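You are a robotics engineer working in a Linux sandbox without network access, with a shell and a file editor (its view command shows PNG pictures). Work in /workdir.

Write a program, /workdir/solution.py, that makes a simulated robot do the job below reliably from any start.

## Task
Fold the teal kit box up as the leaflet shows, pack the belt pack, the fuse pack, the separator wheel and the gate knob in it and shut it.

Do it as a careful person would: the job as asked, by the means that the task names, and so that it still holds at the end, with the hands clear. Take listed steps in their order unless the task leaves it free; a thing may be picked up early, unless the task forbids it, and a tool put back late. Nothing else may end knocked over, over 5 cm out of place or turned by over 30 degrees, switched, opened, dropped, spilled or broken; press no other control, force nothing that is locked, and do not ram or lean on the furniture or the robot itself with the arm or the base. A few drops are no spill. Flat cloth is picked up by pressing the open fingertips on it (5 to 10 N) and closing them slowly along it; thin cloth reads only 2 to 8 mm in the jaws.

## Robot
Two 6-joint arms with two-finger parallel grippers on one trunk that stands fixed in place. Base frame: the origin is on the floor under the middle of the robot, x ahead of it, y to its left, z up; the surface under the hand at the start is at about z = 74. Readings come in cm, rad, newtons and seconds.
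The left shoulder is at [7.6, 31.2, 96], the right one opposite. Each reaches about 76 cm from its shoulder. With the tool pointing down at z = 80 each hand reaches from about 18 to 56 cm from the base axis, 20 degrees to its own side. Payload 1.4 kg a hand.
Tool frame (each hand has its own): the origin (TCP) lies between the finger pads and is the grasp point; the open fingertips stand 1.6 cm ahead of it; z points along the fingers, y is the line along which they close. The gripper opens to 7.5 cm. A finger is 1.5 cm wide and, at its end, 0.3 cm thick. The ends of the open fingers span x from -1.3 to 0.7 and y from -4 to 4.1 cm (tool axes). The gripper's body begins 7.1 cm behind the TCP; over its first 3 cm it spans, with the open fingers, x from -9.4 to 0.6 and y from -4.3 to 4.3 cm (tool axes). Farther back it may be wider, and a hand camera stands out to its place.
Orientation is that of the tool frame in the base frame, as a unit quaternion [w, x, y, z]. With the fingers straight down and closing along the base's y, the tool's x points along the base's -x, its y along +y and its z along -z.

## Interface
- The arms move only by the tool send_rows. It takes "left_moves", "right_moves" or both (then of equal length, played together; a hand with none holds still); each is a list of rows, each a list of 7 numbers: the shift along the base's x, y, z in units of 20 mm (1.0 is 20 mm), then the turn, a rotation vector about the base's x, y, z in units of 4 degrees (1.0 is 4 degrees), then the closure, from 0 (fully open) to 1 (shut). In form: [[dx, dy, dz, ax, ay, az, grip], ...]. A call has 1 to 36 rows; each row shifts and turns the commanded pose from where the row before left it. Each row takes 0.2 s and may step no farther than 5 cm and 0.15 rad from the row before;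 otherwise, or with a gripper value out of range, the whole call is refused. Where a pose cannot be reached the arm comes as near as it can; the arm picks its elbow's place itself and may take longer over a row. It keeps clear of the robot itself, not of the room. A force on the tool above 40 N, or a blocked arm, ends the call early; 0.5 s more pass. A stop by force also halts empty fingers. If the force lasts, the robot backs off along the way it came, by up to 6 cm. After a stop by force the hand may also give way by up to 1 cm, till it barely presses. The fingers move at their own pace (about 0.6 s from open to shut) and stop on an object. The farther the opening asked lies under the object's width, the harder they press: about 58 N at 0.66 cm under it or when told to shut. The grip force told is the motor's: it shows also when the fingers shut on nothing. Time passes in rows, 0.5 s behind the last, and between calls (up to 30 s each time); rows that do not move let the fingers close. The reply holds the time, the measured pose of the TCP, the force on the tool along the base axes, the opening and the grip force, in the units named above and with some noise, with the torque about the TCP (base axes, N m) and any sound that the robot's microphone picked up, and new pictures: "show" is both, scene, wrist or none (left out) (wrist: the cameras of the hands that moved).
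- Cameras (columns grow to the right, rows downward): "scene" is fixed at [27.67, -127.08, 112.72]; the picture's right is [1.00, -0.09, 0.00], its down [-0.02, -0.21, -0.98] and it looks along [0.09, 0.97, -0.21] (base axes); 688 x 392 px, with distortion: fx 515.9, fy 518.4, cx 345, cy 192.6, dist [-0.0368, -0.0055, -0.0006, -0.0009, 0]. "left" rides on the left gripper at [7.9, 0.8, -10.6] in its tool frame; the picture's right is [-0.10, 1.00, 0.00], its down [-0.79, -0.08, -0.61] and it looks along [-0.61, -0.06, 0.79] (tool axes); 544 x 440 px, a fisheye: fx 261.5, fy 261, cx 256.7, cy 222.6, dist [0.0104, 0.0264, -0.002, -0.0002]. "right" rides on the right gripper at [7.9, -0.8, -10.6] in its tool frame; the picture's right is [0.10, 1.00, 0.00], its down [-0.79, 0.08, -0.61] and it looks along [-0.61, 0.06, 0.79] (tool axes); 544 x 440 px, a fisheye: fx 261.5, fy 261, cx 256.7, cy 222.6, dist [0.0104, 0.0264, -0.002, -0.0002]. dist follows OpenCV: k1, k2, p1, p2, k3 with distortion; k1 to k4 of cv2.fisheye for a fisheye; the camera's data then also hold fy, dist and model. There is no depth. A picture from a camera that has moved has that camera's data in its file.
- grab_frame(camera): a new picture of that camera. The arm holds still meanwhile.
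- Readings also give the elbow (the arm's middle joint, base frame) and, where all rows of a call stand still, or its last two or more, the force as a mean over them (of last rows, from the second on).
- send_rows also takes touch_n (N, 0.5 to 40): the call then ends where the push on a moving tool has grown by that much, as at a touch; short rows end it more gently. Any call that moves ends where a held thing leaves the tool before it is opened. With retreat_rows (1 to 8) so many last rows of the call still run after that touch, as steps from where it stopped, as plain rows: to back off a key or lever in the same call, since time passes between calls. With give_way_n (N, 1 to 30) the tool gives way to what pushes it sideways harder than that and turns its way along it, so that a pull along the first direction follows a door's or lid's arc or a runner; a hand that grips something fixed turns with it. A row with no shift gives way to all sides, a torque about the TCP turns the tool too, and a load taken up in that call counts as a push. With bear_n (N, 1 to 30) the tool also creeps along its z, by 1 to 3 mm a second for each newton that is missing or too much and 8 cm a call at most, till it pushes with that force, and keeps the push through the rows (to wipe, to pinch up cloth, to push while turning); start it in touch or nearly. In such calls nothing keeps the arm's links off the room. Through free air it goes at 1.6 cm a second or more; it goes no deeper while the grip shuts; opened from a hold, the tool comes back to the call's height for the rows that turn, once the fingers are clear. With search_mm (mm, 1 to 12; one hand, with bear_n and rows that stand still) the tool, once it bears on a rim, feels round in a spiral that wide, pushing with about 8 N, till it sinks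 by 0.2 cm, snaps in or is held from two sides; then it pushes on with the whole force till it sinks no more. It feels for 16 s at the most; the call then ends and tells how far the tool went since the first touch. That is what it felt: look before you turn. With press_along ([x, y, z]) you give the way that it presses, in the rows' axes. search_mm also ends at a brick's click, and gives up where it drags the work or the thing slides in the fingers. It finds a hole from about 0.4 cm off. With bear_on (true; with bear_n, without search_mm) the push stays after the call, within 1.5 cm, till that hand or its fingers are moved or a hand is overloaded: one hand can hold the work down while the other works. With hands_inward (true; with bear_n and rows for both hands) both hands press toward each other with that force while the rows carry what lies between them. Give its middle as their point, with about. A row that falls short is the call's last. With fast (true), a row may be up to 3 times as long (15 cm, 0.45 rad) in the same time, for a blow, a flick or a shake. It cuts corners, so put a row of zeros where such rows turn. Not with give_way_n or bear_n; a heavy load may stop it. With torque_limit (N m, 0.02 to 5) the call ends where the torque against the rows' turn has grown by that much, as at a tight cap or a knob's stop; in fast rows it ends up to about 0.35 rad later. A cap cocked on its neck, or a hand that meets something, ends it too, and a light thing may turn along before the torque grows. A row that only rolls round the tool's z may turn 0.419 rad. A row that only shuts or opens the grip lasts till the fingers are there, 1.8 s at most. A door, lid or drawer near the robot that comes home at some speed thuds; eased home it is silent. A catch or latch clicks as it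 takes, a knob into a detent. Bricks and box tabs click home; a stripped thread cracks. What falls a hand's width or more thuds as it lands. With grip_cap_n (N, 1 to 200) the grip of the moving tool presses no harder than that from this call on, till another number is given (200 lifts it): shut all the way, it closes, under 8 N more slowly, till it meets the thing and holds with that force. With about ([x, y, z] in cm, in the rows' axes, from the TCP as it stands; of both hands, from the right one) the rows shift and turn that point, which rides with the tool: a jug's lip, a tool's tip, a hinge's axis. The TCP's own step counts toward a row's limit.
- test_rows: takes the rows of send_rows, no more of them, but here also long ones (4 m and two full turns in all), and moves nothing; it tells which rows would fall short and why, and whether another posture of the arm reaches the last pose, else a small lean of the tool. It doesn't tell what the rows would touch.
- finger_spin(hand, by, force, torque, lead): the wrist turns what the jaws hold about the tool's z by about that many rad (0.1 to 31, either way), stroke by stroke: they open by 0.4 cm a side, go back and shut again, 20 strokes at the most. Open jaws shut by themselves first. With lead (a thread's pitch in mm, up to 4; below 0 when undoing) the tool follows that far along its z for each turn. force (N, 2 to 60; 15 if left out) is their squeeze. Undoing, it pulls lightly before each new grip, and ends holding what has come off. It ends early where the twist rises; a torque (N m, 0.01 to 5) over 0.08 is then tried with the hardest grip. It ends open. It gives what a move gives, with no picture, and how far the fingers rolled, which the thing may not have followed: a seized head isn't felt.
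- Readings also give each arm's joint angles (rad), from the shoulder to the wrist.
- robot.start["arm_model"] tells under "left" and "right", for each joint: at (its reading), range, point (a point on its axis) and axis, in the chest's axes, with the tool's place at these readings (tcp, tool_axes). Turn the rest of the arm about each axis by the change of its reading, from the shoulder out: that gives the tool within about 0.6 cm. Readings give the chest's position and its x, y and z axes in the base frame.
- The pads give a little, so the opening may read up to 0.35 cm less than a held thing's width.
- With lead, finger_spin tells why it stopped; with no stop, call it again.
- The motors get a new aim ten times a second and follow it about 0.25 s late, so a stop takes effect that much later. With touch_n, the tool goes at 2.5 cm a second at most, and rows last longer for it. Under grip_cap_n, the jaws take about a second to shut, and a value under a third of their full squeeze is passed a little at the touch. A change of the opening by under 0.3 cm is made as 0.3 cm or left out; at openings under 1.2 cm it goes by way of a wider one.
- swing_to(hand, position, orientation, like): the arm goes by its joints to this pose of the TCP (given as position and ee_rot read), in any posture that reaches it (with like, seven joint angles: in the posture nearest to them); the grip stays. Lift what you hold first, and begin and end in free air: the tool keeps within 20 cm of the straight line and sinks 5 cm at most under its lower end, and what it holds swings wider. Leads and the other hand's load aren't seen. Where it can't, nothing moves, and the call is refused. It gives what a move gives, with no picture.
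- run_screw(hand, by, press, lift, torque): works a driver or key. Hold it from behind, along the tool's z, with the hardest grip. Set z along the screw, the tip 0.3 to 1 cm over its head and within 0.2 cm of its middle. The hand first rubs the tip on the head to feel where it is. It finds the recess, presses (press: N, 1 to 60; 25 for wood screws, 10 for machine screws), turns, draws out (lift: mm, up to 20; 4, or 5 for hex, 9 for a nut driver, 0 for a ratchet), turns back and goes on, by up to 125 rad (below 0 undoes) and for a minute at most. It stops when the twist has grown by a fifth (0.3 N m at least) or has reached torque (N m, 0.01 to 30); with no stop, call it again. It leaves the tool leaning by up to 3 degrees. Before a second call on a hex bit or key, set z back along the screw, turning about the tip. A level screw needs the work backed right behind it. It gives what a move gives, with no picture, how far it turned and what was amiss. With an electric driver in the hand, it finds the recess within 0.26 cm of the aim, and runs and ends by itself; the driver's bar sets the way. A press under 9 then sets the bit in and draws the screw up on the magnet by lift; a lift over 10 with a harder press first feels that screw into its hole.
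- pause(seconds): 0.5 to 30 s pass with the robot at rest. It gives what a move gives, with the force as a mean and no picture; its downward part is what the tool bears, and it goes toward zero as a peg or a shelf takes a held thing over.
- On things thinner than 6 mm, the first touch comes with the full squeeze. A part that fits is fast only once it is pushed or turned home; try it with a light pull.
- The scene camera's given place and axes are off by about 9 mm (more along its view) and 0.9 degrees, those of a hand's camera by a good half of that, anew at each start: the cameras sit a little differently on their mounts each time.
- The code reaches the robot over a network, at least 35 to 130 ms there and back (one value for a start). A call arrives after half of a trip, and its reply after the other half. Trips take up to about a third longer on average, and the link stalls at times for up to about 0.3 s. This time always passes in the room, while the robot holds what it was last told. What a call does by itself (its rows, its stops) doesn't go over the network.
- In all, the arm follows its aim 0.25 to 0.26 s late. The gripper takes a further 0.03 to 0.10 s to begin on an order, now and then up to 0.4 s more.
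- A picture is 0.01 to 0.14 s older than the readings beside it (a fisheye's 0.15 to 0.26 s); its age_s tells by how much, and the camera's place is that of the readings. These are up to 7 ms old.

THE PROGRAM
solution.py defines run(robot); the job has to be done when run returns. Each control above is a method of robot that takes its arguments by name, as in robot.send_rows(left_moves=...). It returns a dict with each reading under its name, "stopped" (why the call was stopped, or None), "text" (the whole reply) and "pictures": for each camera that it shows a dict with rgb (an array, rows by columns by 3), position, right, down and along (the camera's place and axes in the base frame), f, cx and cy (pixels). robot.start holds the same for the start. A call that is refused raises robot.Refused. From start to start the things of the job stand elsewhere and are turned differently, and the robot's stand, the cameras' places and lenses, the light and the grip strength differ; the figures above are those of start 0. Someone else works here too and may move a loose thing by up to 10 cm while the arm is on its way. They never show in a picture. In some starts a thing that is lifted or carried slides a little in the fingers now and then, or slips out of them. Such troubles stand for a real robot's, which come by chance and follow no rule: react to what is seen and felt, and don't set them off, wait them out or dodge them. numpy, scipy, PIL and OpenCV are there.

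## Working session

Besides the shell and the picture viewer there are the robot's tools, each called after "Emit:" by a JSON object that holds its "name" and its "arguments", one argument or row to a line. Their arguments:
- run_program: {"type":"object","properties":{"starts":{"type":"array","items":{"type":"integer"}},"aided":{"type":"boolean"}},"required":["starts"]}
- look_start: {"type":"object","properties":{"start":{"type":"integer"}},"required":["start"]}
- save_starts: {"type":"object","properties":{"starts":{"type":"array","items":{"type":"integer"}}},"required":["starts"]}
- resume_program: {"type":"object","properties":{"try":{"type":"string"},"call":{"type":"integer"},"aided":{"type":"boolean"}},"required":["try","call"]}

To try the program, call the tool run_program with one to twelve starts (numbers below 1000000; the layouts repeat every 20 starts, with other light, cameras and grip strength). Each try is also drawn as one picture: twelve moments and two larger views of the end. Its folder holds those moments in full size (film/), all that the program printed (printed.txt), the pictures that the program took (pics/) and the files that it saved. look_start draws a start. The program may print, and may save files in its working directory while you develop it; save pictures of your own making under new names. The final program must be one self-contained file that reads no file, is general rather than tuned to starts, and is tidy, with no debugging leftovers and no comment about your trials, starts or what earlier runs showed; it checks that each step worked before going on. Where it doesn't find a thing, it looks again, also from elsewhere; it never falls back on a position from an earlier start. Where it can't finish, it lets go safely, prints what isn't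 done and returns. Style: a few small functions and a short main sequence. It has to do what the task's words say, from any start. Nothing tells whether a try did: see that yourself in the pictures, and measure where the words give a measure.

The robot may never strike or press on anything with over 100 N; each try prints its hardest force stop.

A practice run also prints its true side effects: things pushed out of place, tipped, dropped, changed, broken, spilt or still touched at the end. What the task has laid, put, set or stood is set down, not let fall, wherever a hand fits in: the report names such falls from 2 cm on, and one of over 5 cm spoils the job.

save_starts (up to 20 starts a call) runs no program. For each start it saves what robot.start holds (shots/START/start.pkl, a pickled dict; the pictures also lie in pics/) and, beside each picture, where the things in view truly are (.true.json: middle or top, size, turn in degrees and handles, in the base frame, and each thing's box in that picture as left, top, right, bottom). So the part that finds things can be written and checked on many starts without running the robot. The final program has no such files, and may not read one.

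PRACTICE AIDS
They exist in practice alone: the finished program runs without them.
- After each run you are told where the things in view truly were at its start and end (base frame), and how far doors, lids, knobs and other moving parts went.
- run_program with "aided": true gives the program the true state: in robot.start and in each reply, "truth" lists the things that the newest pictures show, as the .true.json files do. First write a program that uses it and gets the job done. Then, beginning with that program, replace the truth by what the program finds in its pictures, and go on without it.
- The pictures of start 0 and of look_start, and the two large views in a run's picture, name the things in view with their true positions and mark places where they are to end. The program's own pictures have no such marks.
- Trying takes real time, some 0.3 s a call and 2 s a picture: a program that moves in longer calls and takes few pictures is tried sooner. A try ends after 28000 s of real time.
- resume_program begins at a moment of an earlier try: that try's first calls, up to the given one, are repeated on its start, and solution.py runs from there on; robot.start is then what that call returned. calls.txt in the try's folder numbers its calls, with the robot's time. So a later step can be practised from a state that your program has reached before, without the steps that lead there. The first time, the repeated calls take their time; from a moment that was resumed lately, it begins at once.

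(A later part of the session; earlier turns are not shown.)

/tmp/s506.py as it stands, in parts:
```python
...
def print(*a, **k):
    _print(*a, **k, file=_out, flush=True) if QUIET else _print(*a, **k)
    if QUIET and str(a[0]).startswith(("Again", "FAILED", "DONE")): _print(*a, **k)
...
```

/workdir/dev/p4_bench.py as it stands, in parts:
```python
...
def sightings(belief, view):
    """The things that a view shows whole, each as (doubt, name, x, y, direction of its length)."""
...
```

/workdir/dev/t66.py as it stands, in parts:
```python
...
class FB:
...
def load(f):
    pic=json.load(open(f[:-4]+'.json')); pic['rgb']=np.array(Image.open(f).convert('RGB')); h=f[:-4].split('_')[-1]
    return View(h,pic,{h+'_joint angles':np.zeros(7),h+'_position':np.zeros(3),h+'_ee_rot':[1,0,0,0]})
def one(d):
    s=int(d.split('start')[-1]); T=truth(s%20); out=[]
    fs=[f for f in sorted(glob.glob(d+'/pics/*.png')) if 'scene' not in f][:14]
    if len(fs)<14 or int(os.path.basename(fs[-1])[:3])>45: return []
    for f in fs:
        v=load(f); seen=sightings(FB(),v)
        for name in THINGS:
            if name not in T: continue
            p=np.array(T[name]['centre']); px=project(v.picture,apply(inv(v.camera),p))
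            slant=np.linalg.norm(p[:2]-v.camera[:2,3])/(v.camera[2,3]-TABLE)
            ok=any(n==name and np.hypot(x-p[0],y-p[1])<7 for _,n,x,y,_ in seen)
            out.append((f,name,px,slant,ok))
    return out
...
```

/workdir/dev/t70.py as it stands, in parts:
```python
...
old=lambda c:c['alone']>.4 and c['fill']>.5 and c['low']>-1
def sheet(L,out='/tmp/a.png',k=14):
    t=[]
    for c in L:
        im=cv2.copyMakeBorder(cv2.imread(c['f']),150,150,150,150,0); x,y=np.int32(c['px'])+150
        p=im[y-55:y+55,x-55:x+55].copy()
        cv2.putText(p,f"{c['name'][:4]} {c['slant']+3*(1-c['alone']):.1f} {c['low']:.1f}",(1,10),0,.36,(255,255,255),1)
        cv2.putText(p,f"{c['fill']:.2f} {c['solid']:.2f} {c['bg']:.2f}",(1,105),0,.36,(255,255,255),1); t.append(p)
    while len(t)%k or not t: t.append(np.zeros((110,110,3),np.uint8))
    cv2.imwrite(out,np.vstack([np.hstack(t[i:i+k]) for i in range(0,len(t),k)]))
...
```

Emit:
{"name": "run_program", "arguments": {
  "starts": [168,150,151,152,153,154,155,156,157,158,159]
}}

```text
start 168: the program ran to its end; ended at 1365 s after 667 calls; force stops 0; side effects: none; picture: runs/096_start168/film.png
truly, at the start (base frame, cm): teal kit box middle [38.4, -5.7, 74.1], turned -29.0 degrees; belt pack middle [60.4, 36.0, 74.9], turned -36.0 degrees; teal kit box inside top [38.5, -5.5, 74.3], turned -29.0 degrees; fuse pack middle [26.3, 33.5, 74.8], turned -52.0 degrees; separator wheel middle [54.7, -33.8, 74.9], turned -30.0 degrees; gate knob middle [33.2, -31.9, 75.0], turned 153.0 degrees; teal kit box wall top middle [31.7, -18.0, 74.1], turned to -0.0 degrees (shut 90.0, open 0.0); teal kit box inner wall middle [30.2, -20.7, 74.1], turned to -0.0 degrees (shut 90.0, open 0.0); teal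 kit box front wall middle [33.2, -15.3, 74.1], turned to -0.0 degrees (shut 90.0, open 0.0); teal kit box right front ear middle [44.1, -21.1, 74.1], turned to -0.0 degrees (shut 90.0, open 0.0); teal kit box left front ear middle [22.4, -9.2, 74.1], turned to -0.0 degrees (shut 90.0, open 0.0); teal kit box left back ear middle [32.7, 9.7, 74.1], turned to 0.0 degrees (shut 90.0, open 0.0); teal kit box right side middle [49.3, -11.7, 74.1], turned to 0.0 degrees (shut 90.0, open 0.0); teal kit box left lid wing middle [38.9, 18.8, 74.1], turned to 0.0 degrees (shut 90.0, open 0.0); teal kit box left side middle [27.5, 0.3, 74.1], turned to 0.0 degrees (shut 90.0, open 0.0); teal kit box back wall middle [43.6, 3.9, 74.1], turned to -0.0 degrees (shut 90.0, open 0.0)
truly, at the end (base frame, cm): teal kit box wall top middle [37.8, -11.3, 79.7], turned to 87.1 degrees (shut 90.0, open 0.0); teal kit box front wall middle [37.8, -11.7, 76.9], turned to 89.5 degrees (shut 90.0, open 0.0); teal kit box inner wall middle [37.8, -11.0, 77.0], turned to 92.2 degrees (shut 90.0, open 0.0); teal kit box back wall middle [37.0, 4.8, 76.9], turned to 87.7 degrees (shut 90.0, open 0.0); teal kit box lid middle [37.4, -2.8, 79.6], turned to 92.7 degrees (shut 90.0, open 0.0); teal kit box left back ear middle [30.2, 4.0, 76.9], turned to 89.6 degrees (shut 90.0, open 0.0); teal kit box left side middle [27.7, -4.0, 76.9], turned to 89.3 degrees (shut 90.0, open 0.0); teal kit box left lid wing middle [28.3, -3.6, 77.5], turned to 93.1 degrees (shut 90.0, open 0.0); teal kit box right side middle [47.0, -3.0, 76.9], turned to 91.1 degrees (shut 90.0, open 0.0); leaflet middle [77.0, -14.5, 87.3], turned -91.0 degrees
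truly, parts that move: teal kit box wall top turns from 90 (shut) to 0 (open) degrees: -0 at the start, -0.3 to 96.5 on the way, 87.1 at the end; teal kit box inner wall turns from 90 (shut) to 0 (open) degrees: -0 at the start, -0 to 108.3 on the way, 92.2 at the end; teal kit box front wall turns from 90 (shut) to 0 (open) degrees: -0 at the start, -0.1 to 90.5 on the way, 89.5 at the end; teal kit box right front ear turns from 90 (shut) to 0 (open) degrees: -0 at the start, -66.1 to 172 on the way, 89.6 at the end; teal kit box left front ear turns from 90 (shut) to 0 (open) degrees: -0 at the start, -24.3 to 172 on the way, 89.6 at the end; teal kit box left back ear turns from 90 (shut) to 0 (open) degrees: 0 at the start, -24.3 to 172 on the way, 89.6 at the end; teal kit box right side turns from 90 (shut) to 0 (open) degrees: 0 at the start, 0 to 157.2 on the way, 91.1 at the end; teal kit box left lid wing turns from 90 (shut) to 0 (open) degrees: 0 at the start, 0 to 158 on the way, 93.1 at the end
The box is folded, packed and shut.

start 150: the program ran to its end; ended at 1327 s after 651 calls; force stops 0; side effects: none; picture: runs/096_start150/film.png
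truly, at the start (base frame, cm): teal kit box middle [47.8, 1.0, 74.1], turned 16.0 degrees; belt pack middle [67.3, 29.4, 74.9], turned 149.0 degrees; teal kit box inside top [47.8, 1.1, 74.3], turned 16.0 degrees; fuse pack middle [45.1, 40.4, 74.8], turned 40.0 degrees; separator wheel middle [40.0, -41.3, 74.9], turned -16.0 degrees; gate knob middle [46.2, -29.6, 75.0], turned -157.0 degrees; teal kit box left front ear middle [38.9, -12.8, 74.1], turned to -0.0 degrees (shut 90.0, open 0.0); teal kit box left side middle [35.9, -2.5, 74.1], turned to 0.0 degrees (shut 90.0, open 0.0); teal kit box lid flap middle [39.1, 31.0, 74.1], turned to 0.0 degrees (shut 90.0, open 0.0); teal kit box front wall middle [50.9, -9.5, 74.1], turned to -0.0 degrees (shut 90.0, open 0.0); teal kit box left back ear middle [32.9, 7.9, 74.1], turned to 0.0 degrees (shut 90.0, open 0.0); teal kit box wall top middle [51.8, -12.5, 74.1], turned to -0.0 degrees (shut 90.0, open 0.0); teal kit box inner wall middle [52.6, -15.4, 74.1], turned to -0.0 degrees (shut 90.0, open 0.0); teal kit box lid middle [41.9, 21.5, 74.1], turned to 0.0 degrees (shut 90.0, open 0.0); teal kit box back wall middle [44.8, 11.5, 74.1], turned to -0.0 degrees (shut 90.0, open 0.0); teal kit box left lid wing middle [30.9, 18.6, 74.1], turned to 0.0 degrees (shut 90.0, open 0.0)
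truly, at the end (base frame, cm): teal kit box wall top middle [39.8, -11.6, 79.7], turned to 86.4 degrees (shut 90.0, open 0.0); teal kit box front wall middle [39.8, -11.9, 76.9], turned to 89.5 degrees (shut 90.0, open 0.0); teal kit box inner wall middle [39.8, -11.2, 77.0], turned to 92.8 degrees (shut 90.0, open 0.0); teal kit box back wall middle [39.6, 4.6, 76.9], turned to 87.7 degrees (shut 90.0, open 0.0); teal kit box lid middle [39.7, -3.0, 79.6], turned to 92.7 degrees (shut 90.0, open 0.0); teal kit box left back ear middle [32.8, 4.0, 76.9], turned to 89.6 degrees (shut 90.0, open 0.0); teal kit box left side middle [30.0, -3.8, 76.9], turned to 89.3 degrees (shut 90.0, open 0.0); teal kit box left lid wing middle [30.6, -3.4, 77.5], turned to 92.8 degrees (shut 90.0, open 0.0); teal kit box right side middle [49.3, -3.6, 76.9], turned to 90.7 degrees (shut 90.0, open 0.0)
truly, parts that move: teal kit box left front ear turns from 90 (shut) to 0 (open) degrees: -0 at the start, -26 to 172 on the way, 89.6 at the end; teal kit box left side turns from 90 (shut) to 0 (open) degrees: 0 at the start, 0 to 145.7 on the way, 89.3 at the end; teal kit box lid flap turns from 90 (shut) to 0 (open) degrees: 0 at the start, -53.6 to 104.5 on the way, 87.1 at the end; teal kit box front wall turns from 90 (shut) to 0 (open) degrees: -0 at the start, -0.3 to 90.5 on the way, 89.5 at the end; teal kit box left back ear turns from 90 (shut) to 0 (open) degrees: 0 at the start, -26 to 171 on the way, 89.6 at the end; teal kit box wall top turns from 90 (shut) to 0 (open) degrees: -0 at the start, -0.3 to 97.3 on the way, 86.4 at the end; teal kit box inner wall turns from 90 (shut) to 0 (open) degrees: -0 at the start, -0 to 111.9 on the way, 92.8 at the end; teal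 kit box lid turns from 90 (shut) to 0 (open) degrees: 0 at the start, -0.1 to 92.7 on the way, 92.7 at the end
The box is folded, packed and shut.

start 151: the program ran to its end; ended at 1415 s after 689 calls; force stops 0; side effects: none; picture: runs/096_start151/film.png
truly, at the start (base frame, cm): teal kit box middle [35.7, -9.3, 74.1], turned 33.0 degrees; belt pack middle [51.6, 26.7, 74.9], turned -54.0 degrees; teal kit box inside top [35.6, -9.1, 74.3], turned 33.0 degrees; fuse pack middle [41.0, 25.2, 74.8], turned -150.0 degrees; separator wheel middle [51.6, -45.5, 74.9], turned -73.0 degrees; gate knob middle [26.5, -46.7, 75.0], turned 159.0 degrees; teal kit box lid middle [24.0, 8.6, 74.1], turned to -0.0 degrees (shut 90.0, open 0.0); teal kit box back wall middle [29.7, -0.1, 74.1], turned to -0.0 degrees (shut 90.0, open 0.0); teal kit box left front ear middle [31.2, -25.1, 74.1], turned to -0.0 degrees (shut 90.0, open 0.0); teal kit box right lid wing middle [33.3, 15.1, 74.1], turned to 0.0 degrees (shut 90.0, open 0.0); teal kit box inner wall middle [45.1, -23.5, 74.1], turned to -0.0 degrees (shut 90.0, open 0.0); teal kit box wall top middle [43.4, -21.0, 74.1], turned to -0.0 degrees (shut 90.0, open 0.0); teal kit box left lid wing middle [14.3, 2.6, 74.1], turned to 0.0 degrees (shut 90.0, open 0.0); teal kit box right back ear middle [40.2, 6.5, 74.1], turned to 0.0 degrees (shut 90.0, open 0.0); teal kit box left back ear middle [19.4, -7.1, 74.1], turned to 0.0 degrees (shut 90.0, open 0.0); teal kit box front wall middle [41.7, -18.4, 74.1], turned to -0.0 degrees (shut 90.0, open 0.0)
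truly, at the end (base frame, cm): teal kit box wall top middle [39.5, -10.9, 79.7], turned to 84.6 degrees (shut 90.0, open 0.0); teal kit box front wall middle [39.5, -11.2, 76.9], turned to 89.5 degrees (shut 90.0, open 0.0); teal kit box inner wall middle [39.5, -10.5, 77.0], turned to 94.6 degrees (shut 90.0, open 0.0); teal kit box lid flap middle [39.5, -10.1, 77.3], turned to 87.4 degrees (shut 90.0, open 0.0); teal kit box right front ear middle [46.2, -10.7, 76.9], turned to 89.6 degrees (shut 90.0, open 0.0); teal kit box back wall middle [39.1, 5.2, 76.9], turned to 87.7 degrees (shut 90.0, open 0.0); teal kit box lid middle [39.3, -2.3, 79.6], turned to 92.4 degrees (shut 90.0, open 0.0); teal kit box left back ear middle [32.3, 4.6, 76.9], turned to 89.6 degrees (shut 90.0, open 0.0); teal kit box left side middle [29.6, -3.3, 76.9], turned to 89.3 degrees (shut 90.0, open 0.0); teal kit box left lid wing middle [30.2, -2.9, 77.5], turned to 92.4 degrees (shut 90.0, open 0.0); teal kit box right side middle [49.0, -2.8, 76.9], turned to 89.3 degrees (shut 90.0, open 0.0); leaflet middle [75.9, -8.7, 87.3], turned -106.0 degrees
truly, parts that move: teal kit box lid turns from 90 (shut) to 0 (open) degrees: -0 at the start, -0.3 to 92.4 on the way, 92.4 at the end; teal kit box back wall turns from 90 (shut) to 0 (open) degrees: -0 at the start, -0.1 to 90.5 on the way, 87.7 at the end; teal kit box left front ear turns from 90 (shut) to 0 (open) degrees: -0 at the start, -28.8 to 172 on the way, 89.6 at the end; teal kit box right lid wing turns from 90 (shut) to 0 (open) degrees: 0 at the start, 0 to 159.3 on the way, 93.9 at the end; teal kit box inner wall turns from 90 (shut) to 0 (open) degrees: -0 at the start, -0 to 109.2 on the way, 94.6 at the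 end; teal kit box wall top turns from 90 (shut) to 0 (open) degrees: -0 at the start, -0.4 to 97.1 on the way, 84.6 at the end; teal kit box left lid wing turns from 90 (shut) to 0 (open) degrees: 0 at the start, 0 to 156.4 on the way, 92.4 at the end; teal kit box right back ear turns from 90 (shut) to 0 (open) degrees: 0 at the start, -32.7 to 172 on the way, 89.6 at the end
The box is folded, packed and shut.

start 152: the program ran to its end; ended at 1548 s after 716 calls; force stops 0; side effects: none; picture: runs/096_start152/film.png
truly, at the start (base frame, cm): teal kit box middle [45.2, -8.7, 74.1], turned -13.0 degrees; belt pack middle [60.1, 34.1, 74.9], turned 98.0 degrees; teal kit box inside top [45.2, -8.5, 74.3], turned -13.0 degrees; fuse pack middle [40.5, 32.1, 74.8], turned 124.0 degrees; separator wheel middle [51.0, -43.0, 74.9], turned -112.0 degrees; gate knob middle [56.8, -30.3, 75.0], turned -96.0 degrees; teal kit box left back ear middle [35.6, 4.6, 74.1], turned to 0.0 degrees (shut 90.0, open 0.0); teal kit box left lid wing middle [39.2, 15.0, 74.1], turned to 0.0 degrees (shut 90.0, open 0.0); teal kit box left side middle [33.1, -5.8, 74.1], turned to 0.0 degrees (shut 90.0, open 0.0); teal kit box back wall middle [47.7, 1.9, 74.1], turned to -0.0 degrees (shut 90.0, open 0.0); teal kit box lid middle [50.1, 12.1, 74.1], turned to 0.0 degrees (shut 90.0, open 0.0); teal kit box left front ear middle [30.7, -16.3, 74.1], turned to -0.0 degrees (shut 90.0, open 0.0); teal kit box front wall middle [42.7, -19.3, 74.1], turned to -0.0 degrees (shut 90.0, open 0.0); teal kit box wall top middle [42.0, -22.3, 74.1], turned to -0.0 degrees (shut 90.0, open 0.0); teal kit box inner wall middle [41.3, -25.3, 74.1], turned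 to -0.0 degrees (shut 90.0, open 0.0); teal kit box lid flap middle [52.4, 21.7, 74.1], turned to 0.0 degrees (shut 90.0, open 0.0)
truly, at the end (base frame, cm): teal kit box wall top middle [38.7, -11.0, 79.7], turned to 86.6 degrees (shut 90.0, open 0.0); teal kit box front wall middle [38.7, -11.3, 76.9], turned to 89.5 degrees (shut 90.0, open 0.0); teal kit box inner wall middle [38.7, -10.6, 77.0], turned to 92.6 degrees (shut 90.0, open 0.0); teal kit box lid flap middle [38.6, -10.1, 77.4], turned to 87.8 degrees (shut 90.0, open 0.0); teal kit box back wall middle [38.2, 5.1, 76.9], turned to 87.7 degrees (shut 90.0, open 0.0); teal kit box lid middle [38.4, -2.4, 79.7], turned to 91.9 degrees (shut 90.0, open 0.0); teal kit box left back ear middle [31.4, 4.5, 76.9], turned to 89.5 degrees (shut 90.0, open 0.0); teal kit box left lid wing middle [29.3, -3.1, 77.6], turned to 92.8 degrees (shut 90.0, open 0.0); teal kit box left side middle [28.7, -3.4, 76.9], turned to 89.2 degrees (shut 90.0, open 0.0); teal kit box right side middle [48.1, -2.8, 76.9], turned to 89.2 degrees (shut 90.0, open 0.0)
truly, parts that move: teal kit box left back ear turns from 90 (shut) to 0 (open) degrees: 0 at the start, -27.2 to 172 on the way, 89.5 at the end; teal kit box left lid wing turns from 90 (shut) to 0 (open) degrees: 0 at the start, 0 to 157 on the way, 92.8 at the end; teal kit box left side turns from 90 (shut) to 0 (open) degrees: 0 at the start, 0 to 146.1 on the way, 89.2 at the end; teal kit box back wall turns from 90 (shut) to 0 (open) degrees: -0 at the start, -0.1 to 90.5 on the way, 87.7 at the end; teal kit box lid turns from 90 (shut) to 0 (open) degrees: 0 at the start, -0.2 to 91.9 on the way, 91.9 at the end; teal kit box left front ear turns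 from 90 (shut) to 0 (open) degrees: -0 at the start, -27.2 to 172 on the way, 89.6 at the end; teal kit box front wall turns from 90 (shut) to 0 (open) degrees: -0 at the start, -0.2 to 90.5 on the way, 89.5 at the end; teal kit box wall top turns from 90 (shut) to 0 (open) degrees: -0 at the start, -0.3 to 97.1 on the way, 86.6 at the end
Again: the finger slipped off the card's edge.
The box is folded, packed and shut.

start 153: the program ran to its end; ended at 1517 s after 736 calls; force stops 0; side effects: none; picture: runs/096_start153/film.png
truly, at the start (base frame, cm): teal kit box middle [45.7, -13.4, 74.1], turned -7.0 degrees; belt pack middle [53.9, 39.2, 74.9], turned 177.0 degrees; teal kit box inside top [45.7, -13.2, 74.3], turned -7.0 degrees; fuse pack middle [31.6, 28.5, 74.8], turned -73.0 degrees; separator wheel middle [66.3, -24.2, 74.9], turned 10.0 degrees; gate knob middle [46.6, -40.8, 75.0], turned -144.0 degrees; teal kit box left side middle [33.4, -11.8, 74.1], turned to 0.0 degrees (shut 90.0, open 0.0); teal kit box left front ear middle [32.0, -22.4, 74.1], turned to -0.0 degrees (shut 90.0, open 0.0); teal kit box front wall middle [44.3, -24.2, 74.1], turned to -0.0 degrees (shut 90.0, open 0.0); teal kit box wall top middle [43.9, -27.3, 74.1], turned to -0.0 degrees (shut 90.0, open 0.0); teal kit box left back ear middle [34.8, -1.1, 74.1], turned to 0.0 degrees (shut 90.0, open 0.0); teal kit box inner wall middle [43.5, -30.3, 74.1], turned to -0.0 degrees (shut 90.0, open 0.0); teal kit box back wall middle [47.1, -2.6, 74.1], turned to -0.0 degrees (shut 90.0, open 0.0); teal kit box left lid wing middle [37.3, 9.6, 74.1], turned to 0.0 degrees (shut 90.0, open 0.0); teal kit box right side middle [58.0,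 -15.0, 74.1], turned to 0.0 degrees (shut 90.0, open 0.0); teal kit box right front ear middle [56.6, -25.7, 74.1], turned to -0.0 degrees (shut 90.0, open 0.0)
truly, at the end (base frame, cm): teal kit box middle [37.7, -3.9, 74.1], turned 3.0 degrees; teal kit box wall top middle [38.0, -11.8, 79.7], turned to 86.1 degrees (shut 90.0, open 0.0); teal kit box front wall middle [38.0, -12.1, 76.9], turned to 89.5 degrees (shut 90.0, open 0.0); teal kit box inner wall middle [38.0, -11.4, 77.0], turned to 93.2 degrees (shut 90.0, open 0.0); teal kit box lid flap middle [38.0, -10.9, 77.3], turned to 87.2 degrees (shut 90.0, open 0.0); teal kit box back wall middle [37.3, 4.3, 76.9], turned to 87.7 degrees (shut 90.0, open 0.0); teal kit box lid middle [37.6, -3.2, 79.6], turned to 92.6 degrees (shut 90.0, open 0.0); teal kit box left back ear middle [30.6, 3.6, 76.9], turned to 89.6 degrees (shut 90.0, open 0.0); teal kit box left side middle [28.0, -4.4, 76.9], turned to 89.3 degrees (shut 90.0, open 0.0); teal kit box left lid wing middle [28.6, -4.0, 77.5], turned to 93.0 degrees (shut 90.0, open 0.0); teal kit box right side middle [47.3, -3.5, 76.9], turned to 89.6 degrees (shut 90.0, open 0.0)
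truly, parts that move: teal kit box left side turns from 90 (shut) to 0 (open) degrees: 0 at the start, 0 to 147.1 on the way, 89.3 at the end; teal kit box left front ear turns from 90 (shut) to 0 (open) degrees: -0 at the start, -28.5 to 172 on the way, 89.6 at the end; teal kit box front wall turns from 90 (shut) to 0 (open) degrees: -0 at the start, -0 to 90.5 on the way, 89.5 at the end; teal kit box wall top turns from 90 (shut) to 0 (open) degrees: -0 at the start, -0.4 to 97.1 on the way, 86.1 at the end; teal kit box left back ear turns from 90 (shut) to 0 (open) degrees: 0 at the start, -28.5 to 172 on the way, 89.6 at the end; teal kit box inner wall turns from 90 (shut) to 0 (open) degrees: -0 at the start, -0 to 108.8 on the way, 93.2 at the end; teal kit box back wall turns from 90 (shut) to 0 (open) degrees: -0 at the start, -0.1 to 90.5 on the way, 87.7 at the end; teal kit box left lid wing turns from 90 (shut) to 0 (open) degrees: 0 at the start, 0 to 157.8 on the way, 93 at the end
Again: the finger slipped off the card's edge.
Again: the finger slipped off the card's edge.
The box is folded, packed and shut.

start 154: the program ran to its end; ended at 1329 s after 641 calls; force stops 0; side effects: none; picture: runs/096_start154/film.png
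truly, at the start (base frame, cm): teal kit box middle [37.0, -19.0, 74.1], turned -12.0 degrees; belt pack middle [66.3, 28.4, 74.9], turned -168.0 degrees; teal kit box inside top [37.1, -18.8, 74.3], turned -12.0 degrees; fuse pack middle [42.2, 19.5, 74.8], turned 172.0 degrees; separator wheel middle [44.0, -53.6, 74.9], turned -158.0 degrees; gate knob middle [51.5, -41.0, 75.0], turned -3.0 degrees; teal kit box left lid wing middle [30.5, 4.6, 74.1], turned to 0.0 degrees (shut 90.0, open 0.0); teal kit box inner wall middle [33.5, -35.7, 74.1], turned to -0.0 degrees (shut 90.0, open 0.0); teal kit box wall top middle [34.1, -32.7, 74.1], turned to -0.0 degrees (shut 90.0, open 0.0); teal kit box front wall middle [34.8, -29.7, 74.1], turned to -0.0 degrees (shut 90.0, open 0.0); teal kit box left back ear middle [27.2, -5.9, 74.1], turned to 0.0 degrees (shut 90.0, open 0.0); teal kit box right front ear middle [46.9, -32.1, 74.1], turned to -0.0 degrees (shut 90.0, open 0.0); teal kit box lid middle [41.5, 1.9, 74.1], turned to 0.0 degrees (shut 90.0, open 0.0); teal kit box left front ear middle [22.7, -26.9, 74.1], turned to -0.0 degrees (shut 90.0, open 0.0); teal kit box back wall middle [39.3, -8.3, 74.1], turned to -0.0 degrees (shut 90.0, open 0.0); teal kit box lid flap middle [43.6, 11.6, 74.1], turned to 0.0 degrees (shut 90.0, open 0.0)
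truly, at the end (base frame, cm): teal kit box wall top middle [38.8, -12.0, 79.7], turned to 87.3 degrees (shut 90.0, open 0.0); teal kit box front wall middle [38.8, -12.3, 76.9], turned to 89.5 degrees (shut 90.0, open 0.0); teal kit box inner wall middle [38.8, -11.6, 77.0], turned to 92.0 degrees (shut 90.0, open 0.0); teal kit box lid middle [38.6, -3.4, 79.6], turned to 92.7 degrees (shut 90.0, open 0.0); teal kit box back wall middle [38.4, 4.1, 76.9], turned to 87.7 degrees (shut 90.0, open 0.0); teal kit box left back ear middle [31.7, 3.5, 76.9], turned to 89.6 degrees (shut 90.0, open 0.0); teal kit box left side middle [28.9, -4.4, 76.9], turned to 89.4 degrees (shut 90.0, open 0.0); teal kit box left lid wing middle [29.5, -4.0, 77.5], turned to 93.3 degrees (shut 90.0, open 0.0); teal kit box right side middle [48.2, -3.9, 76.9], turned to 91.2 degrees (shut 90.0, open 0.0); leaflet middle [71.2, -20.0, 87.3], turned -82.0 degrees
truly, parts that move: teal kit box left lid wing turns from 90 (shut) to 0 (open) degrees: 0 at the start, 0 to 158.5 on the way, 93.3 at the end; teal kit box inner wall turns from 90 (shut) to 0 (open) degrees: -0 at the start, -0 to 109 on the way, 92 at the end; teal kit box wall top turns from 90 (shut) to 0 (open) degrees: -0 at the start, -0.3 to 97.4 on the way, 87.3 at the end; teal kit box front wall turns from 90 (shut) to 0 (open) degrees: -0 at the start, -0.1 to 90.5 on the way, 89.5 at the end; teal kit box left back ear turns from 90 (shut) to 0 (open) degrees: 0 at the start, -27.9 to 172 on the way, 89.6 at the end; teal kit box right front ear turns from 90 (shut) to 0 (open) degrees: -0 at the start, -69.2 to 172 on the way, 89.6 at the end; teal kit box lid turns from 90 (shut) to 0 (open) degrees: 0 at the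 start, -0.2 to 92.7 on the way, 92.7 at the end; teal kit box left front ear turns from 90 (shut) to 0 (open) degrees: -0 at the start, -27.9 to 172 on the way, 89.6 at the end
The box is folded, packed and shut.

start 155: the program ran to its end; ended at 1570 s after 742 calls; force stops 0; side effects: none; picture: runs/096_start155/film.png
truly, at the start (base frame, cm): teal kit box middle [39.1, -5.3, 74.1], turned 9.0 degrees; belt pack middle [62.1, 26.2, 74.9], turned 84.0 degrees; teal kit box inside top [39.1, -5.2, 74.3], turned 9.0 degrees; fuse pack middle [62.2, 13.4, 74.8], turned -69.0 degrees; separator wheel middle [47.6, -34.2, 74.9], turned -48.0 degrees; gate knob middle [38.2, -47.0, 75.0], turned 85.0 degrees; teal kit box lid flap middle [34.4, 25.6, 74.1], turned to 0.0 degrees (shut 90.0, open 0.0); teal kit box left front ear middle [28.5, -17.9, 74.1], turned to -0.0 degrees (shut 90.0, open 0.0); teal kit box inner wall middle [41.7, -22.2, 74.1], turned to -0.0 degrees (shut 90.0, open 0.0); teal kit box wall top middle [41.3, -19.2, 74.1], turned to -0.0 degrees (shut 90.0, open 0.0); teal kit box front wall middle [40.8, -16.1, 74.1], turned to -0.0 degrees (shut 90.0, open 0.0); teal kit box left side middle [26.9, -7.2, 74.1], turned to 0.0 degrees (shut 90.0, open 0.0); teal kit box lid middle [35.9, 15.7, 74.1], turned to 0.0 degrees (shut 90.0, open 0.0); teal kit box left lid wing middle [24.7, 14.4, 74.1], turned to 0.0 degrees (shut 90.0, open 0.0); teal kit box right front ear middle [53.0, -14.1, 74.1], turned to -0.0 degrees (shut 90.0, open 0.0); teal kit box right lid wing middle [47.1, 17.8, 74.1], turned to 0.0 degrees (shut 90.0, open 0.0)
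truly, at the end (base frame, cm): teal kit box middle [38.4, -4.1, 74.1], turned 1.0 degrees; teal kit box wall top middle [38.6, -11.9, 79.7], turned to 85.6 degrees (shut 90.0, open 0.0); teal kit box front wall middle [38.6, -12.2, 76.9], turned to 89.5 degrees (shut 90.0, open 0.0); teal kit box inner wall middle [38.5, -11.5, 77.0], turned to 93.6 degrees (shut 90.0, open 0.0); teal kit box lid flap middle [38.5, -11.1, 77.4], turned to 87.7 degrees (shut 90.0, open 0.0); teal kit box back wall middle [38.3, 4.2, 76.9], turned to 87.7 degrees (shut 90.0, open 0.0); teal kit box lid middle [38.4, -3.3, 79.7], turned to 92.1 degrees (shut 90.0, open 0.0); teal kit box left back ear middle [31.5, 3.7, 76.9], turned to 89.6 degrees (shut 90.0, open 0.0); teal kit box left lid wing middle [29.3, -3.9, 77.6], turned to 92.8 degrees (shut 90.0, open 0.0); teal kit box left side middle [28.7, -4.2, 76.9], turned to 89.3 degrees (shut 90.0, open 0.0); teal kit box right side middle [48.1, -3.9, 76.9], turned to 89.3 degrees (shut 90.0, open 0.0); leaflet middle [70.7, -13.6, 87.3], turned -84.0 degrees
truly, parts that move: teal kit box lid flap turns from 90 (shut) to 0 (open) degrees: 0 at the start, -53.1 to 104.2 on the way, 87.7 at the end; teal kit box left front ear turns from 90 (shut) to 0 (open) degrees: -0 at the start, -21.6 to 172 on the way, 89.6 at the end; teal kit box inner wall turns from 90 (shut) to 0 (open) degrees: -0 at the start, -0 to 110.3 on the way, 93.6 at the end; teal kit box wall top turns from 90 (shut) to 0 (open) degrees: -0 at the start, -0.3 to 97 on the way, 85.6 at the end; teal kit box front wall turns from 90 (shut) to 0 (open) degrees: -0 at the start, -0.1 to 90.5 on the way, 89.5 at the end; teal kit box left side turns from 90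 (shut) to 0 (open) degrees: 0 at the start, 0 to 144.1 on the way, 89.3 at the end; teal kit box lid turns from 90 (shut) to 0 (open) degrees: 0 at the start, -0.3 to 92.1 on the way, 92.1 at the end; teal kit box left lid wing turns from 90 (shut) to 0 (open) degrees: 0 at the start, 0 to 157.1 on the way, 92.8 at the end
Again: there is nothing under the fingers.
Again: the belt pack is not where it was.
The box is folded, packed and shut.

start 156: the program ran to its end; ended at 1360 s after 637 calls; force stops 0; side effects: none; picture: runs/096_start156/film.png
truly, at the start (base frame, cm): teal kit box middle [41.7, -8.6, 74.1], turned -18.0 degrees; belt pack middle [38.4, 38.0, 74.9], turned 15.0 degrees; teal kit box inside top [41.8, -8.5, 74.3], turned -18.0 degrees; fuse pack middle [57.1, 29.5, 74.8], turned -68.0 degrees; separator wheel middle [40.5, -38.4, 74.9], turned -151.0 degrees; gate knob middle [58.2, -43.8, 75.0], turned 20.0 degrees; teal kit box inner wall middle [36.5, -24.9, 74.1], turned to -0.0 degrees (shut 90.0, open 0.0); teal kit box wall top middle [37.4, -22.0, 74.1], turned to -0.0 degrees (shut 90.0, open 0.0); teal kit box front wall middle [38.4, -19.0, 74.1], turned to -0.0 degrees (shut 90.0, open 0.0); teal kit box left front ear middle [26.6, -15.1, 74.1], turned to -0.0 degrees (shut 90.0, open 0.0); teal kit box right front ear middle [50.2, -22.7, 74.1], turned to -0.0 degrees (shut 90.0, open 0.0); teal kit box left back ear middle [33.3, 5.4, 74.1], turned to 0.0 degrees (shut 90.0, open 0.0); teal kit box left side middle [29.9, -4.8, 74.1], turned to 0.0 degrees (shut 90.0, open 0.0); teal kit box left lid wing middle [37.6, 15.5, 74.1], turned to 0.0 degrees (shut 90.0, open 0.0); teal kit box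 right side middle [53.6, -12.5, 74.1], turned to 0.0 degrees (shut 90.0, open 0.0); teal kit box back wall middle [45.1, 1.8, 74.1], turned to -0.0 degrees (shut 90.0, open 0.0)
truly, at the end (base frame, cm): teal kit box wall top middle [38.4, -11.3, 79.7], turned to 86.6 degrees (shut 90.0, open 0.0); teal kit box front wall middle [38.4, -11.7, 76.9], turned to 89.5 degrees (shut 90.0, open 0.0); teal kit box inner wall middle [38.4, -11.0, 77.0], turned to 92.7 degrees (shut 90.0, open 0.0); teal kit box back wall middle [37.7, 4.8, 76.9], turned to 87.7 degrees (shut 90.0, open 0.0); teal kit box lid middle [38.0, -2.8, 79.6], turned to 92.9 degrees (shut 90.0, open 0.0); teal kit box left back ear middle [31.0, 4.1, 76.9], turned to 89.6 degrees (shut 90.0, open 0.0); teal kit box left side middle [28.4, -3.9, 76.9], turned to 89.4 degrees (shut 90.0, open 0.0); teal kit box left lid wing middle [28.9, -3.5, 77.4], turned to 92.7 degrees (shut 90.0, open 0.0); teal kit box right side middle [47.6, -3.1, 76.9], turned to 91.2 degrees (shut 90.0, open 0.0)
truly, parts that move: teal kit box inner wall turns from 90 (shut) to 0 (open) degrees: -0 at the start, -0 to 112.2 on the way, 92.7 at the end; teal kit box wall top turns from 90 (shut) to 0 (open) degrees: -0 at the start, -0.3 to 97.4 on the way, 86.6 at the end; teal kit box front wall turns from 90 (shut) to 0 (open) degrees: -0 at the start, -0.1 to 90.5 on the way, 89.5 at the end; teal kit box left front ear turns from 90 (shut) to 0 (open) degrees: -0 at the start, -27 to 171.4 on the way, 89.6 at the end; teal kit box right front ear turns from 90 (shut) to 0 (open) degrees: -0 at the start, -66.8 to 172 on the way, 89.6 at the end; teal kit box left back ear turns from 90 (shut) to 0 (open) degrees: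 0 at the start, -27 to 169.1 on the way, 89.6 at the end; teal kit box left side turns from 90 (shut) to 0 (open) degrees: 0 at the start, 0 to 146 on the way, 89.4 at the end; teal kit box left lid wing turns from 90 (shut) to 0 (open) degrees: 0 at the start, 0 to 157.6 on the way, 92.7 at the end
The box is folded, packed and shut.

start 157: the program ran to its end; ended at 1352 s after 639 calls; force stops 0; side effects: none; picture: runs/096_start157/film.png
truly, at the start (base frame, cm): teal kit box middle [35.7, -16.3, 74.1], turned 5.0 degrees; belt pack middle [42.7, 33.4, 74.9], turned 20.0 degrees; teal kit box inside top [35.7, -16.2, 74.3], turned 5.0 degrees; fuse pack middle [66.4, 20.5, 74.8], turned 78.0 degrees; separator wheel middle [39.2, -44.7, 74.9], turned -132.0 degrees; gate knob middle [46.6, -42.4, 75.0], turned 64.0 degrees; teal kit box lid flap middle [33.1, 14.8, 74.1], turned to 0.0 degrees (shut 90.0, open 0.0); teal kit box left front ear middle [24.2, -28.1, 74.1], turned to -0.0 degrees (shut 90.0, open 0.0); teal kit box inner wall middle [37.1, -33.3, 74.1], turned to -0.0 degrees (shut 90.0, open 0.0); teal kit box wall top middle [36.9, -30.3, 74.1], turned to -0.0 degrees (shut 90.0, open 0.0); teal kit box front wall middle [36.6, -27.2, 74.1], turned to -0.0 degrees (shut 90.0, open 0.0); teal kit box lid middle [33.9, 4.9, 74.1], turned to 0.0 degrees (shut 90.0, open 0.0); teal kit box left lid wing middle [22.6, 4.3, 74.1], turned to 0.0 degrees (shut 90.0, open 0.0); teal kit box left side middle [23.3, -17.4, 74.1], turned to 0.0 degrees (shut 90.0, open 0.0); teal kit box right lid wing middle [45.2, 6.2, 74.1], turned to 0.0 degrees (shut 90.0, open 0.0)
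truly, at the end (base frame, cm): teal kit box wall top middle [39.4, -10.6, 79.7], turned to 86.9 degrees (shut 90.0, open 0.0); teal kit box front wall middle [39.4, -11.0, 76.9], turned to 89.5 degrees (shut 90.0, open 0.0); teal kit box inner wall middle [39.4, -10.3, 77.0], turned to 92.3 degrees (shut 90.0, open 0.0); teal kit box back wall middle [39.3, 5.5, 76.9], turned to 87.7 degrees (shut 90.0, open 0.0); teal kit box left back ear middle [32.5, 5.0, 76.9], turned to 89.6 degrees (shut 90.0, open 0.0); teal kit box lid middle [39.3, -2.1, 79.6], turned to 92.6 degrees (shut 90.0, open 0.0); teal kit box left side middle [29.7, -2.9, 76.9], turned to 89.3 degrees (shut 90.0, open 0.0); teal kit box left lid wing middle [30.2, -2.5, 77.5], turned to 93.0 degrees (shut 90.0, open 0.0); leaflet middle [66.6, -18.9, 87.3], turned -89.0 degrees; teal kit box right side middle [49.0, -2.7, 76.9], turned to 90.2 degrees (shut 90.0, open 0.0)
truly, parts that move: teal kit box lid flap turns from 90 (shut) to 0 (open) degrees: 0 at the start, -52.1 to 106.3 on the way, 87.2 at the end; teal kit box left front ear turns from 90 (shut) to 0 (open) degrees: -0 at the start, -27.9 to 172 on the way, 89.6 at the end; teal kit box inner wall turns from 90 (shut) to 0 (open) degrees: -0 at the start, -0 to 111 on the way, 92.3 at the end; teal kit box wall top turns from 90 (shut) to 0 (open) degrees: -0 at the start, -0.3 to 96.8 on the way, 86.9 at the end; teal kit box front wall turns from 90 (shut) to 0 (open) degrees: -0 at the start, -0.2 to 90.5 on the way, 89.5 at the end; teal kit box lid turns from 90 (shut) to 0 (open) degrees: 0 at the start, -0.2 to 92.6 on the way, 92.6 at the end; teal kit box left lid wing turns from 90 (shut) to 0 (open) degrees: 0 at the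 start, 0 to 157.7 on the way, 93 at the end; teal kit box left side turns from 90 (shut) to 0 (open) degrees: 0 at the start, 0 to 146.5 on the way, 89.3 at the end
The box is folded, packed and shut.

start 158: the program ran to its end; ended at 1390 s after 655 calls; force stops 1, the hardest at 40 N; side effects: none; picture: runs/096_start158/film.png
truly, at the start (base frame, cm): teal kit box middle [33.5, -0.5, 74.1], turned -16.0 degrees; belt pack middle [52.2, 43.9, 74.9], turned 70.0 degrees; teal kit box inside top [33.6, -0.4, 74.3], turned -16.0 degrees; fuse pack middle [32.3, 43.9, 74.8], turned -49.0 degrees; separator wheel middle [44.5, -38.2, 74.9], turned 119.0 degrees; gate knob middle [47.8, -25.9, 75.0], turned 160.0 degrees; teal kit box front wall middle [30.5, -11.0, 74.1], turned to -0.0 degrees (shut 90.0, open 0.0); teal kit box wall top middle [29.7, -14.0, 74.1], turned to -0.0 degrees (shut 90.0, open 0.0); teal kit box lid middle [39.3, 20.0, 74.1], turned to 0.0 degrees (shut 90.0, open 0.0); teal kit box back wall middle [36.5, 10.0, 74.1], turned to -0.0 degrees (shut 90.0, open 0.0); teal kit box inner wall middle [28.9, -16.9, 74.1], turned to -0.0 degrees (shut 90.0, open 0.0); teal kit box left lid wing middle [28.5, 23.4, 74.1], turned to 0.0 degrees (shut 90.0, open 0.0); teal kit box right front ear middle [42.5, -14.2, 74.1], turned to -0.0 degrees (shut 90.0, open 0.0); teal kit box left back ear middle [24.5, 13.2, 74.1], turned to 0.0 degrees (shut 90.0, open 0.0); teal kit box left front ear middle [18.7, -7.5, 74.1], turned to -0.0 degrees (shut 90.0, open 0.0); teal kit box right lid wing middle [50.3, 17.3, 74.1], turned to 0.0 degrees (shut 90.0, open 0.0)
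truly, at the end (base frame, cm): teal kit box wall top middle [38.2, -11.8, 79.7], turned to 87.1 degrees (shut 90.0, open 0.0); teal kit box front wall middle [38.2, -12.1, 76.9], turned to 89.5 degrees (shut 90.0, open 0.0); teal kit box inner wall middle [38.2, -11.4, 77.0], turned to 92.2 degrees (shut 90.0, open 0.0); teal kit box lid flap middle [38.1, -11.0, 77.4], turned to 87.6 degrees (shut 90.0, open 0.0); teal kit box back wall middle [38.0, 4.3, 76.9], turned to 87.7 degrees (shut 90.0, open 0.0); teal kit box left back ear middle [31.3, 3.8, 76.9], turned to 89.5 degrees (shut 90.0, open 0.0); teal kit box lid middle [38.1, -3.2, 79.7], turned to 92.1 degrees (shut 90.0, open 0.0); teal kit box left lid wing middle [29.0, -3.7, 77.6], turned to 92.3 degrees (shut 90.0, open 0.0); teal kit box left side middle [28.4, -4.0, 76.9], turned to 89.3 degrees (shut 90.0, open 0.0); teal kit box right side middle [47.7, -3.9, 76.9], turned to 91.2 degrees (shut 90.0, open 0.0)
truly, parts that move: teal kit box front wall turns from 90 (shut) to 0 (open) degrees: -0 at the start, -0.1 to 90.5 on the way, 89.5 at the end; teal kit box wall top turns from 90 (shut) to 0 (open) degrees: -0 at the start, -0.3 to 96.8 on the way, 87.1 at the end; teal kit box lid turns from 90 (shut) to 0 (open) degrees: 0 at the start, -0.1 to 92.1 on the way, 92.1 at the end; teal kit box back wall turns from 90 (shut) to 0 (open) degrees: -0 at the start, -0.1 to 90.5 on the way, 87.7 at the end; teal kit box inner wall turns from 90 (shut) to 0 (open) degrees: -0 at the start, -0 to 109.8 on the way, 92.2 at the end; teal kit box left lid wing turns from 90 (shut) to 0 (open) degrees: 0 at the start, 0 to 156.8 on the way, 92.3 at the end; teal kit box right front ear turns from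 90 (shut) to 0 (open) degrees: -0 at the start, -70.8 to 172 on the way, 89.6 at the end; teal kit box left back ear turns from 90 (shut) to 0 (open) degrees: 0 at the start, -25.8 to 171.9 on the way, 89.5 at the end
Again: a move was stopped.
The box is folded, packed and shut.

start 159: the program ran to its end; ended at 1406 s after 695 calls; force stops 0; side effects: none; picture: runs/096_start159/film.png
truly, at the start (base frame, cm): teal kit box middle [38.2, -8.0, 74.1], turned 26.0 degrees; belt pack middle [63.0, 31.0, 74.9], turned 126.0 degrees; teal kit box inside top [38.1, -7.9, 74.3], turned 26.0 degrees; fuse pack middle [40.2, 31.7, 74.8], turned 153.0 degrees; separator wheel middle [60.5, -23.9, 74.9], turned 66.0 degrees; gate knob middle [27.9, -30.9, 75.0], turned 90.0 degrees; teal kit box lid middle [29.0, 11.2, 74.1], turned to -0.0 degrees (shut 90.0, open 0.0); teal kit box right lid wing middle [39.1, 16.4, 74.1], turned to 0.0 degrees (shut 90.0, open 0.0); teal kit box lid flap middle [24.7, 20.2, 74.1], turned to 0.0 degrees (shut 90.0, open 0.0); teal kit box back wall middle [33.5, 1.8, 74.1], turned to -0.0 degrees (shut 90.0, open 0.0); teal kit box left lid wing middle [18.6, 6.6, 74.1], turned to 0.0 degrees (shut 90.0, open 0.0); teal kit box right back ear middle [44.8, 7.0, 74.1], turned to 0.0 degrees (shut 90.0, open 0.0); teal kit box left side middle [27.0, -13.4, 74.1], turned to 0.0 degrees (shut 90.0, open 0.0); teal kit box left front ear middle [31.7, -23.1, 74.1], turned to -0.0 degrees (shut 90.0, open 0.0); teal kit box left back ear middle [22.4, -3.7, 74.1], turned to 0.0 degrees (shut 90.0, open 0.0); teal kit box front wall middle [42.9, -17.9, 74.1], turned to -0.0 degrees (shut 90.0, open 0.0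)
truly, at the end (base frame, cm): teal kit box inside top [39.5, -3.3, 74.3], turned 1.0 degrees; teal kit box wall top middle [39.7, -11.3, 79.7], turned to 86.9 degrees (shut 90.0, open 0.0); teal kit box front wall middle [39.7, -11.6, 76.9], turned to 89.5 degrees (shut 90.0, open 0.0); teal kit box inner wall middle [39.7, -10.9, 77.0], turned to 92.3 degrees (shut 90.0, open 0.0); teal kit box back wall middle [39.3, 4.8, 76.9], turned to 87.8 degrees (shut 90.0, open 0.0); teal kit box left back ear middle [32.6, 4.2, 76.9], turned to 89.6 degrees (shut 90.0, open 0.0); teal kit box lid middle [39.5, -2.7, 79.4], turned to 94.0 degrees (shut 90.0, open 0.0); teal kit box left side middle [29.9, -3.7, 76.9], turned to 89.6 degrees (shut 90.0, open 0.0); teal kit box left lid wing middle [30.4, -3.3, 77.3], turned to 92.6 degrees (shut 90.0, open 0.0); teal kit box right side middle [49.1, -3.2, 76.9], turned to 91.1 degrees (shut 90.0, open 0.0)
truly, parts that move: teal kit box lid turns from 90 (shut) to 0 (open) degrees: -0 at the start, -0.2 to 94 on the way, 94 at the end; teal kit box right lid wing turns from 90 (shut) to 0 (open) degrees: 0 at the start, 0 to 159.3 on the way, 94.2 at the end; teal kit box lid flap turns from 90 (shut) to 0 (open) degrees: 0 at the start, -53.8 to 106.4 on the way, 85.8 at the end; teal kit box back wall turns from 90 (shut) to 0 (open) degrees: -0 at the start, -0.1 to 90.5 on the way, 87.8 at the end; teal kit box left lid wing turns from 90 (shut) to 0 (open) degrees: 0 at the start, 0 to 157.3 on the way, 92.6 at the end; teal kit box right back ear turns from 90 (shut) to 0 (open) degrees: 0 at the start, -63.2 to 172 on the way, 89.5 at the end; teal kit box left side turns from 90 (shut) to 0 (open) degrees: 0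 at the start, 0 to 144.5 on the way, 89.6 at the end; teal kit box left front ear turns from 90 (shut) to 0 (open) degrees: -0 at the start, -22.9 to 172 on the way, 89.6 at the end
The box is folded, packed and shut.
```

```bash
cd /workdir/dev; ls ../runs/096_start150/film; cat > t72.py <<'E'
from t66 import *
import sys
a=[];b=[]
for d in sorted(glob.glob(f'/workdir/runs/{sys.argv[1]}_start*')):
    fs=[f for f in sorted(glob.glob(d+'/pics/*.png')) if 'scene' not in f][::-1]
    for f in fs[:14]:
        S={n for _,n,x,y,_ in sightings(FB(),load(f)) if abs(x-38.5)<12 and abs(y+3.5)<11}
        if len(S)==4: break
    else: print(d,'not all four')
    im=cv2.resize(cv2.imread(f)[:300,70:470],(260,195)); cv2.putText(im,d[-3:],(3,16),0,.6,(255,255,255),2)
    end=cv2.imread(sorted(glob.glob(d+'/film/*.png'))[-1]) if 0 else cv2.imread(d+'/film.png')[615:985,100:600]
    a.append(np.vstack([im,cv2.resize(cv2.imread(d+'/film.png')[408:592,1010:1255],(260,195))]))
while len(a)%6: a.append(a[0]*0)
cv2.imwrite('/tmp/a.png',np.vstack([np.hstack(a[i:i+6]) for i in range(0,len(a),6)]))
E
python t72.py 096; grep -n -i "stop" ../runs/096_start158/calls.txt | head; tail -5 ../runs/096_start158/calls.txt
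```

```text
00_0s.png
01_42s.png
02_92s.png
03_133s.png
04_197s.png
05_314s.png
06_441s.png
07_684s.png
08_811s.png
09_962s.png
10_1189s.png
11_1327s.png
651 1371.4 s grab_frame
652 1372.6 s pause
653 1372.7 s grab_frame
654 1385.0 s send_rows
655 1389.7 s send_rows
```

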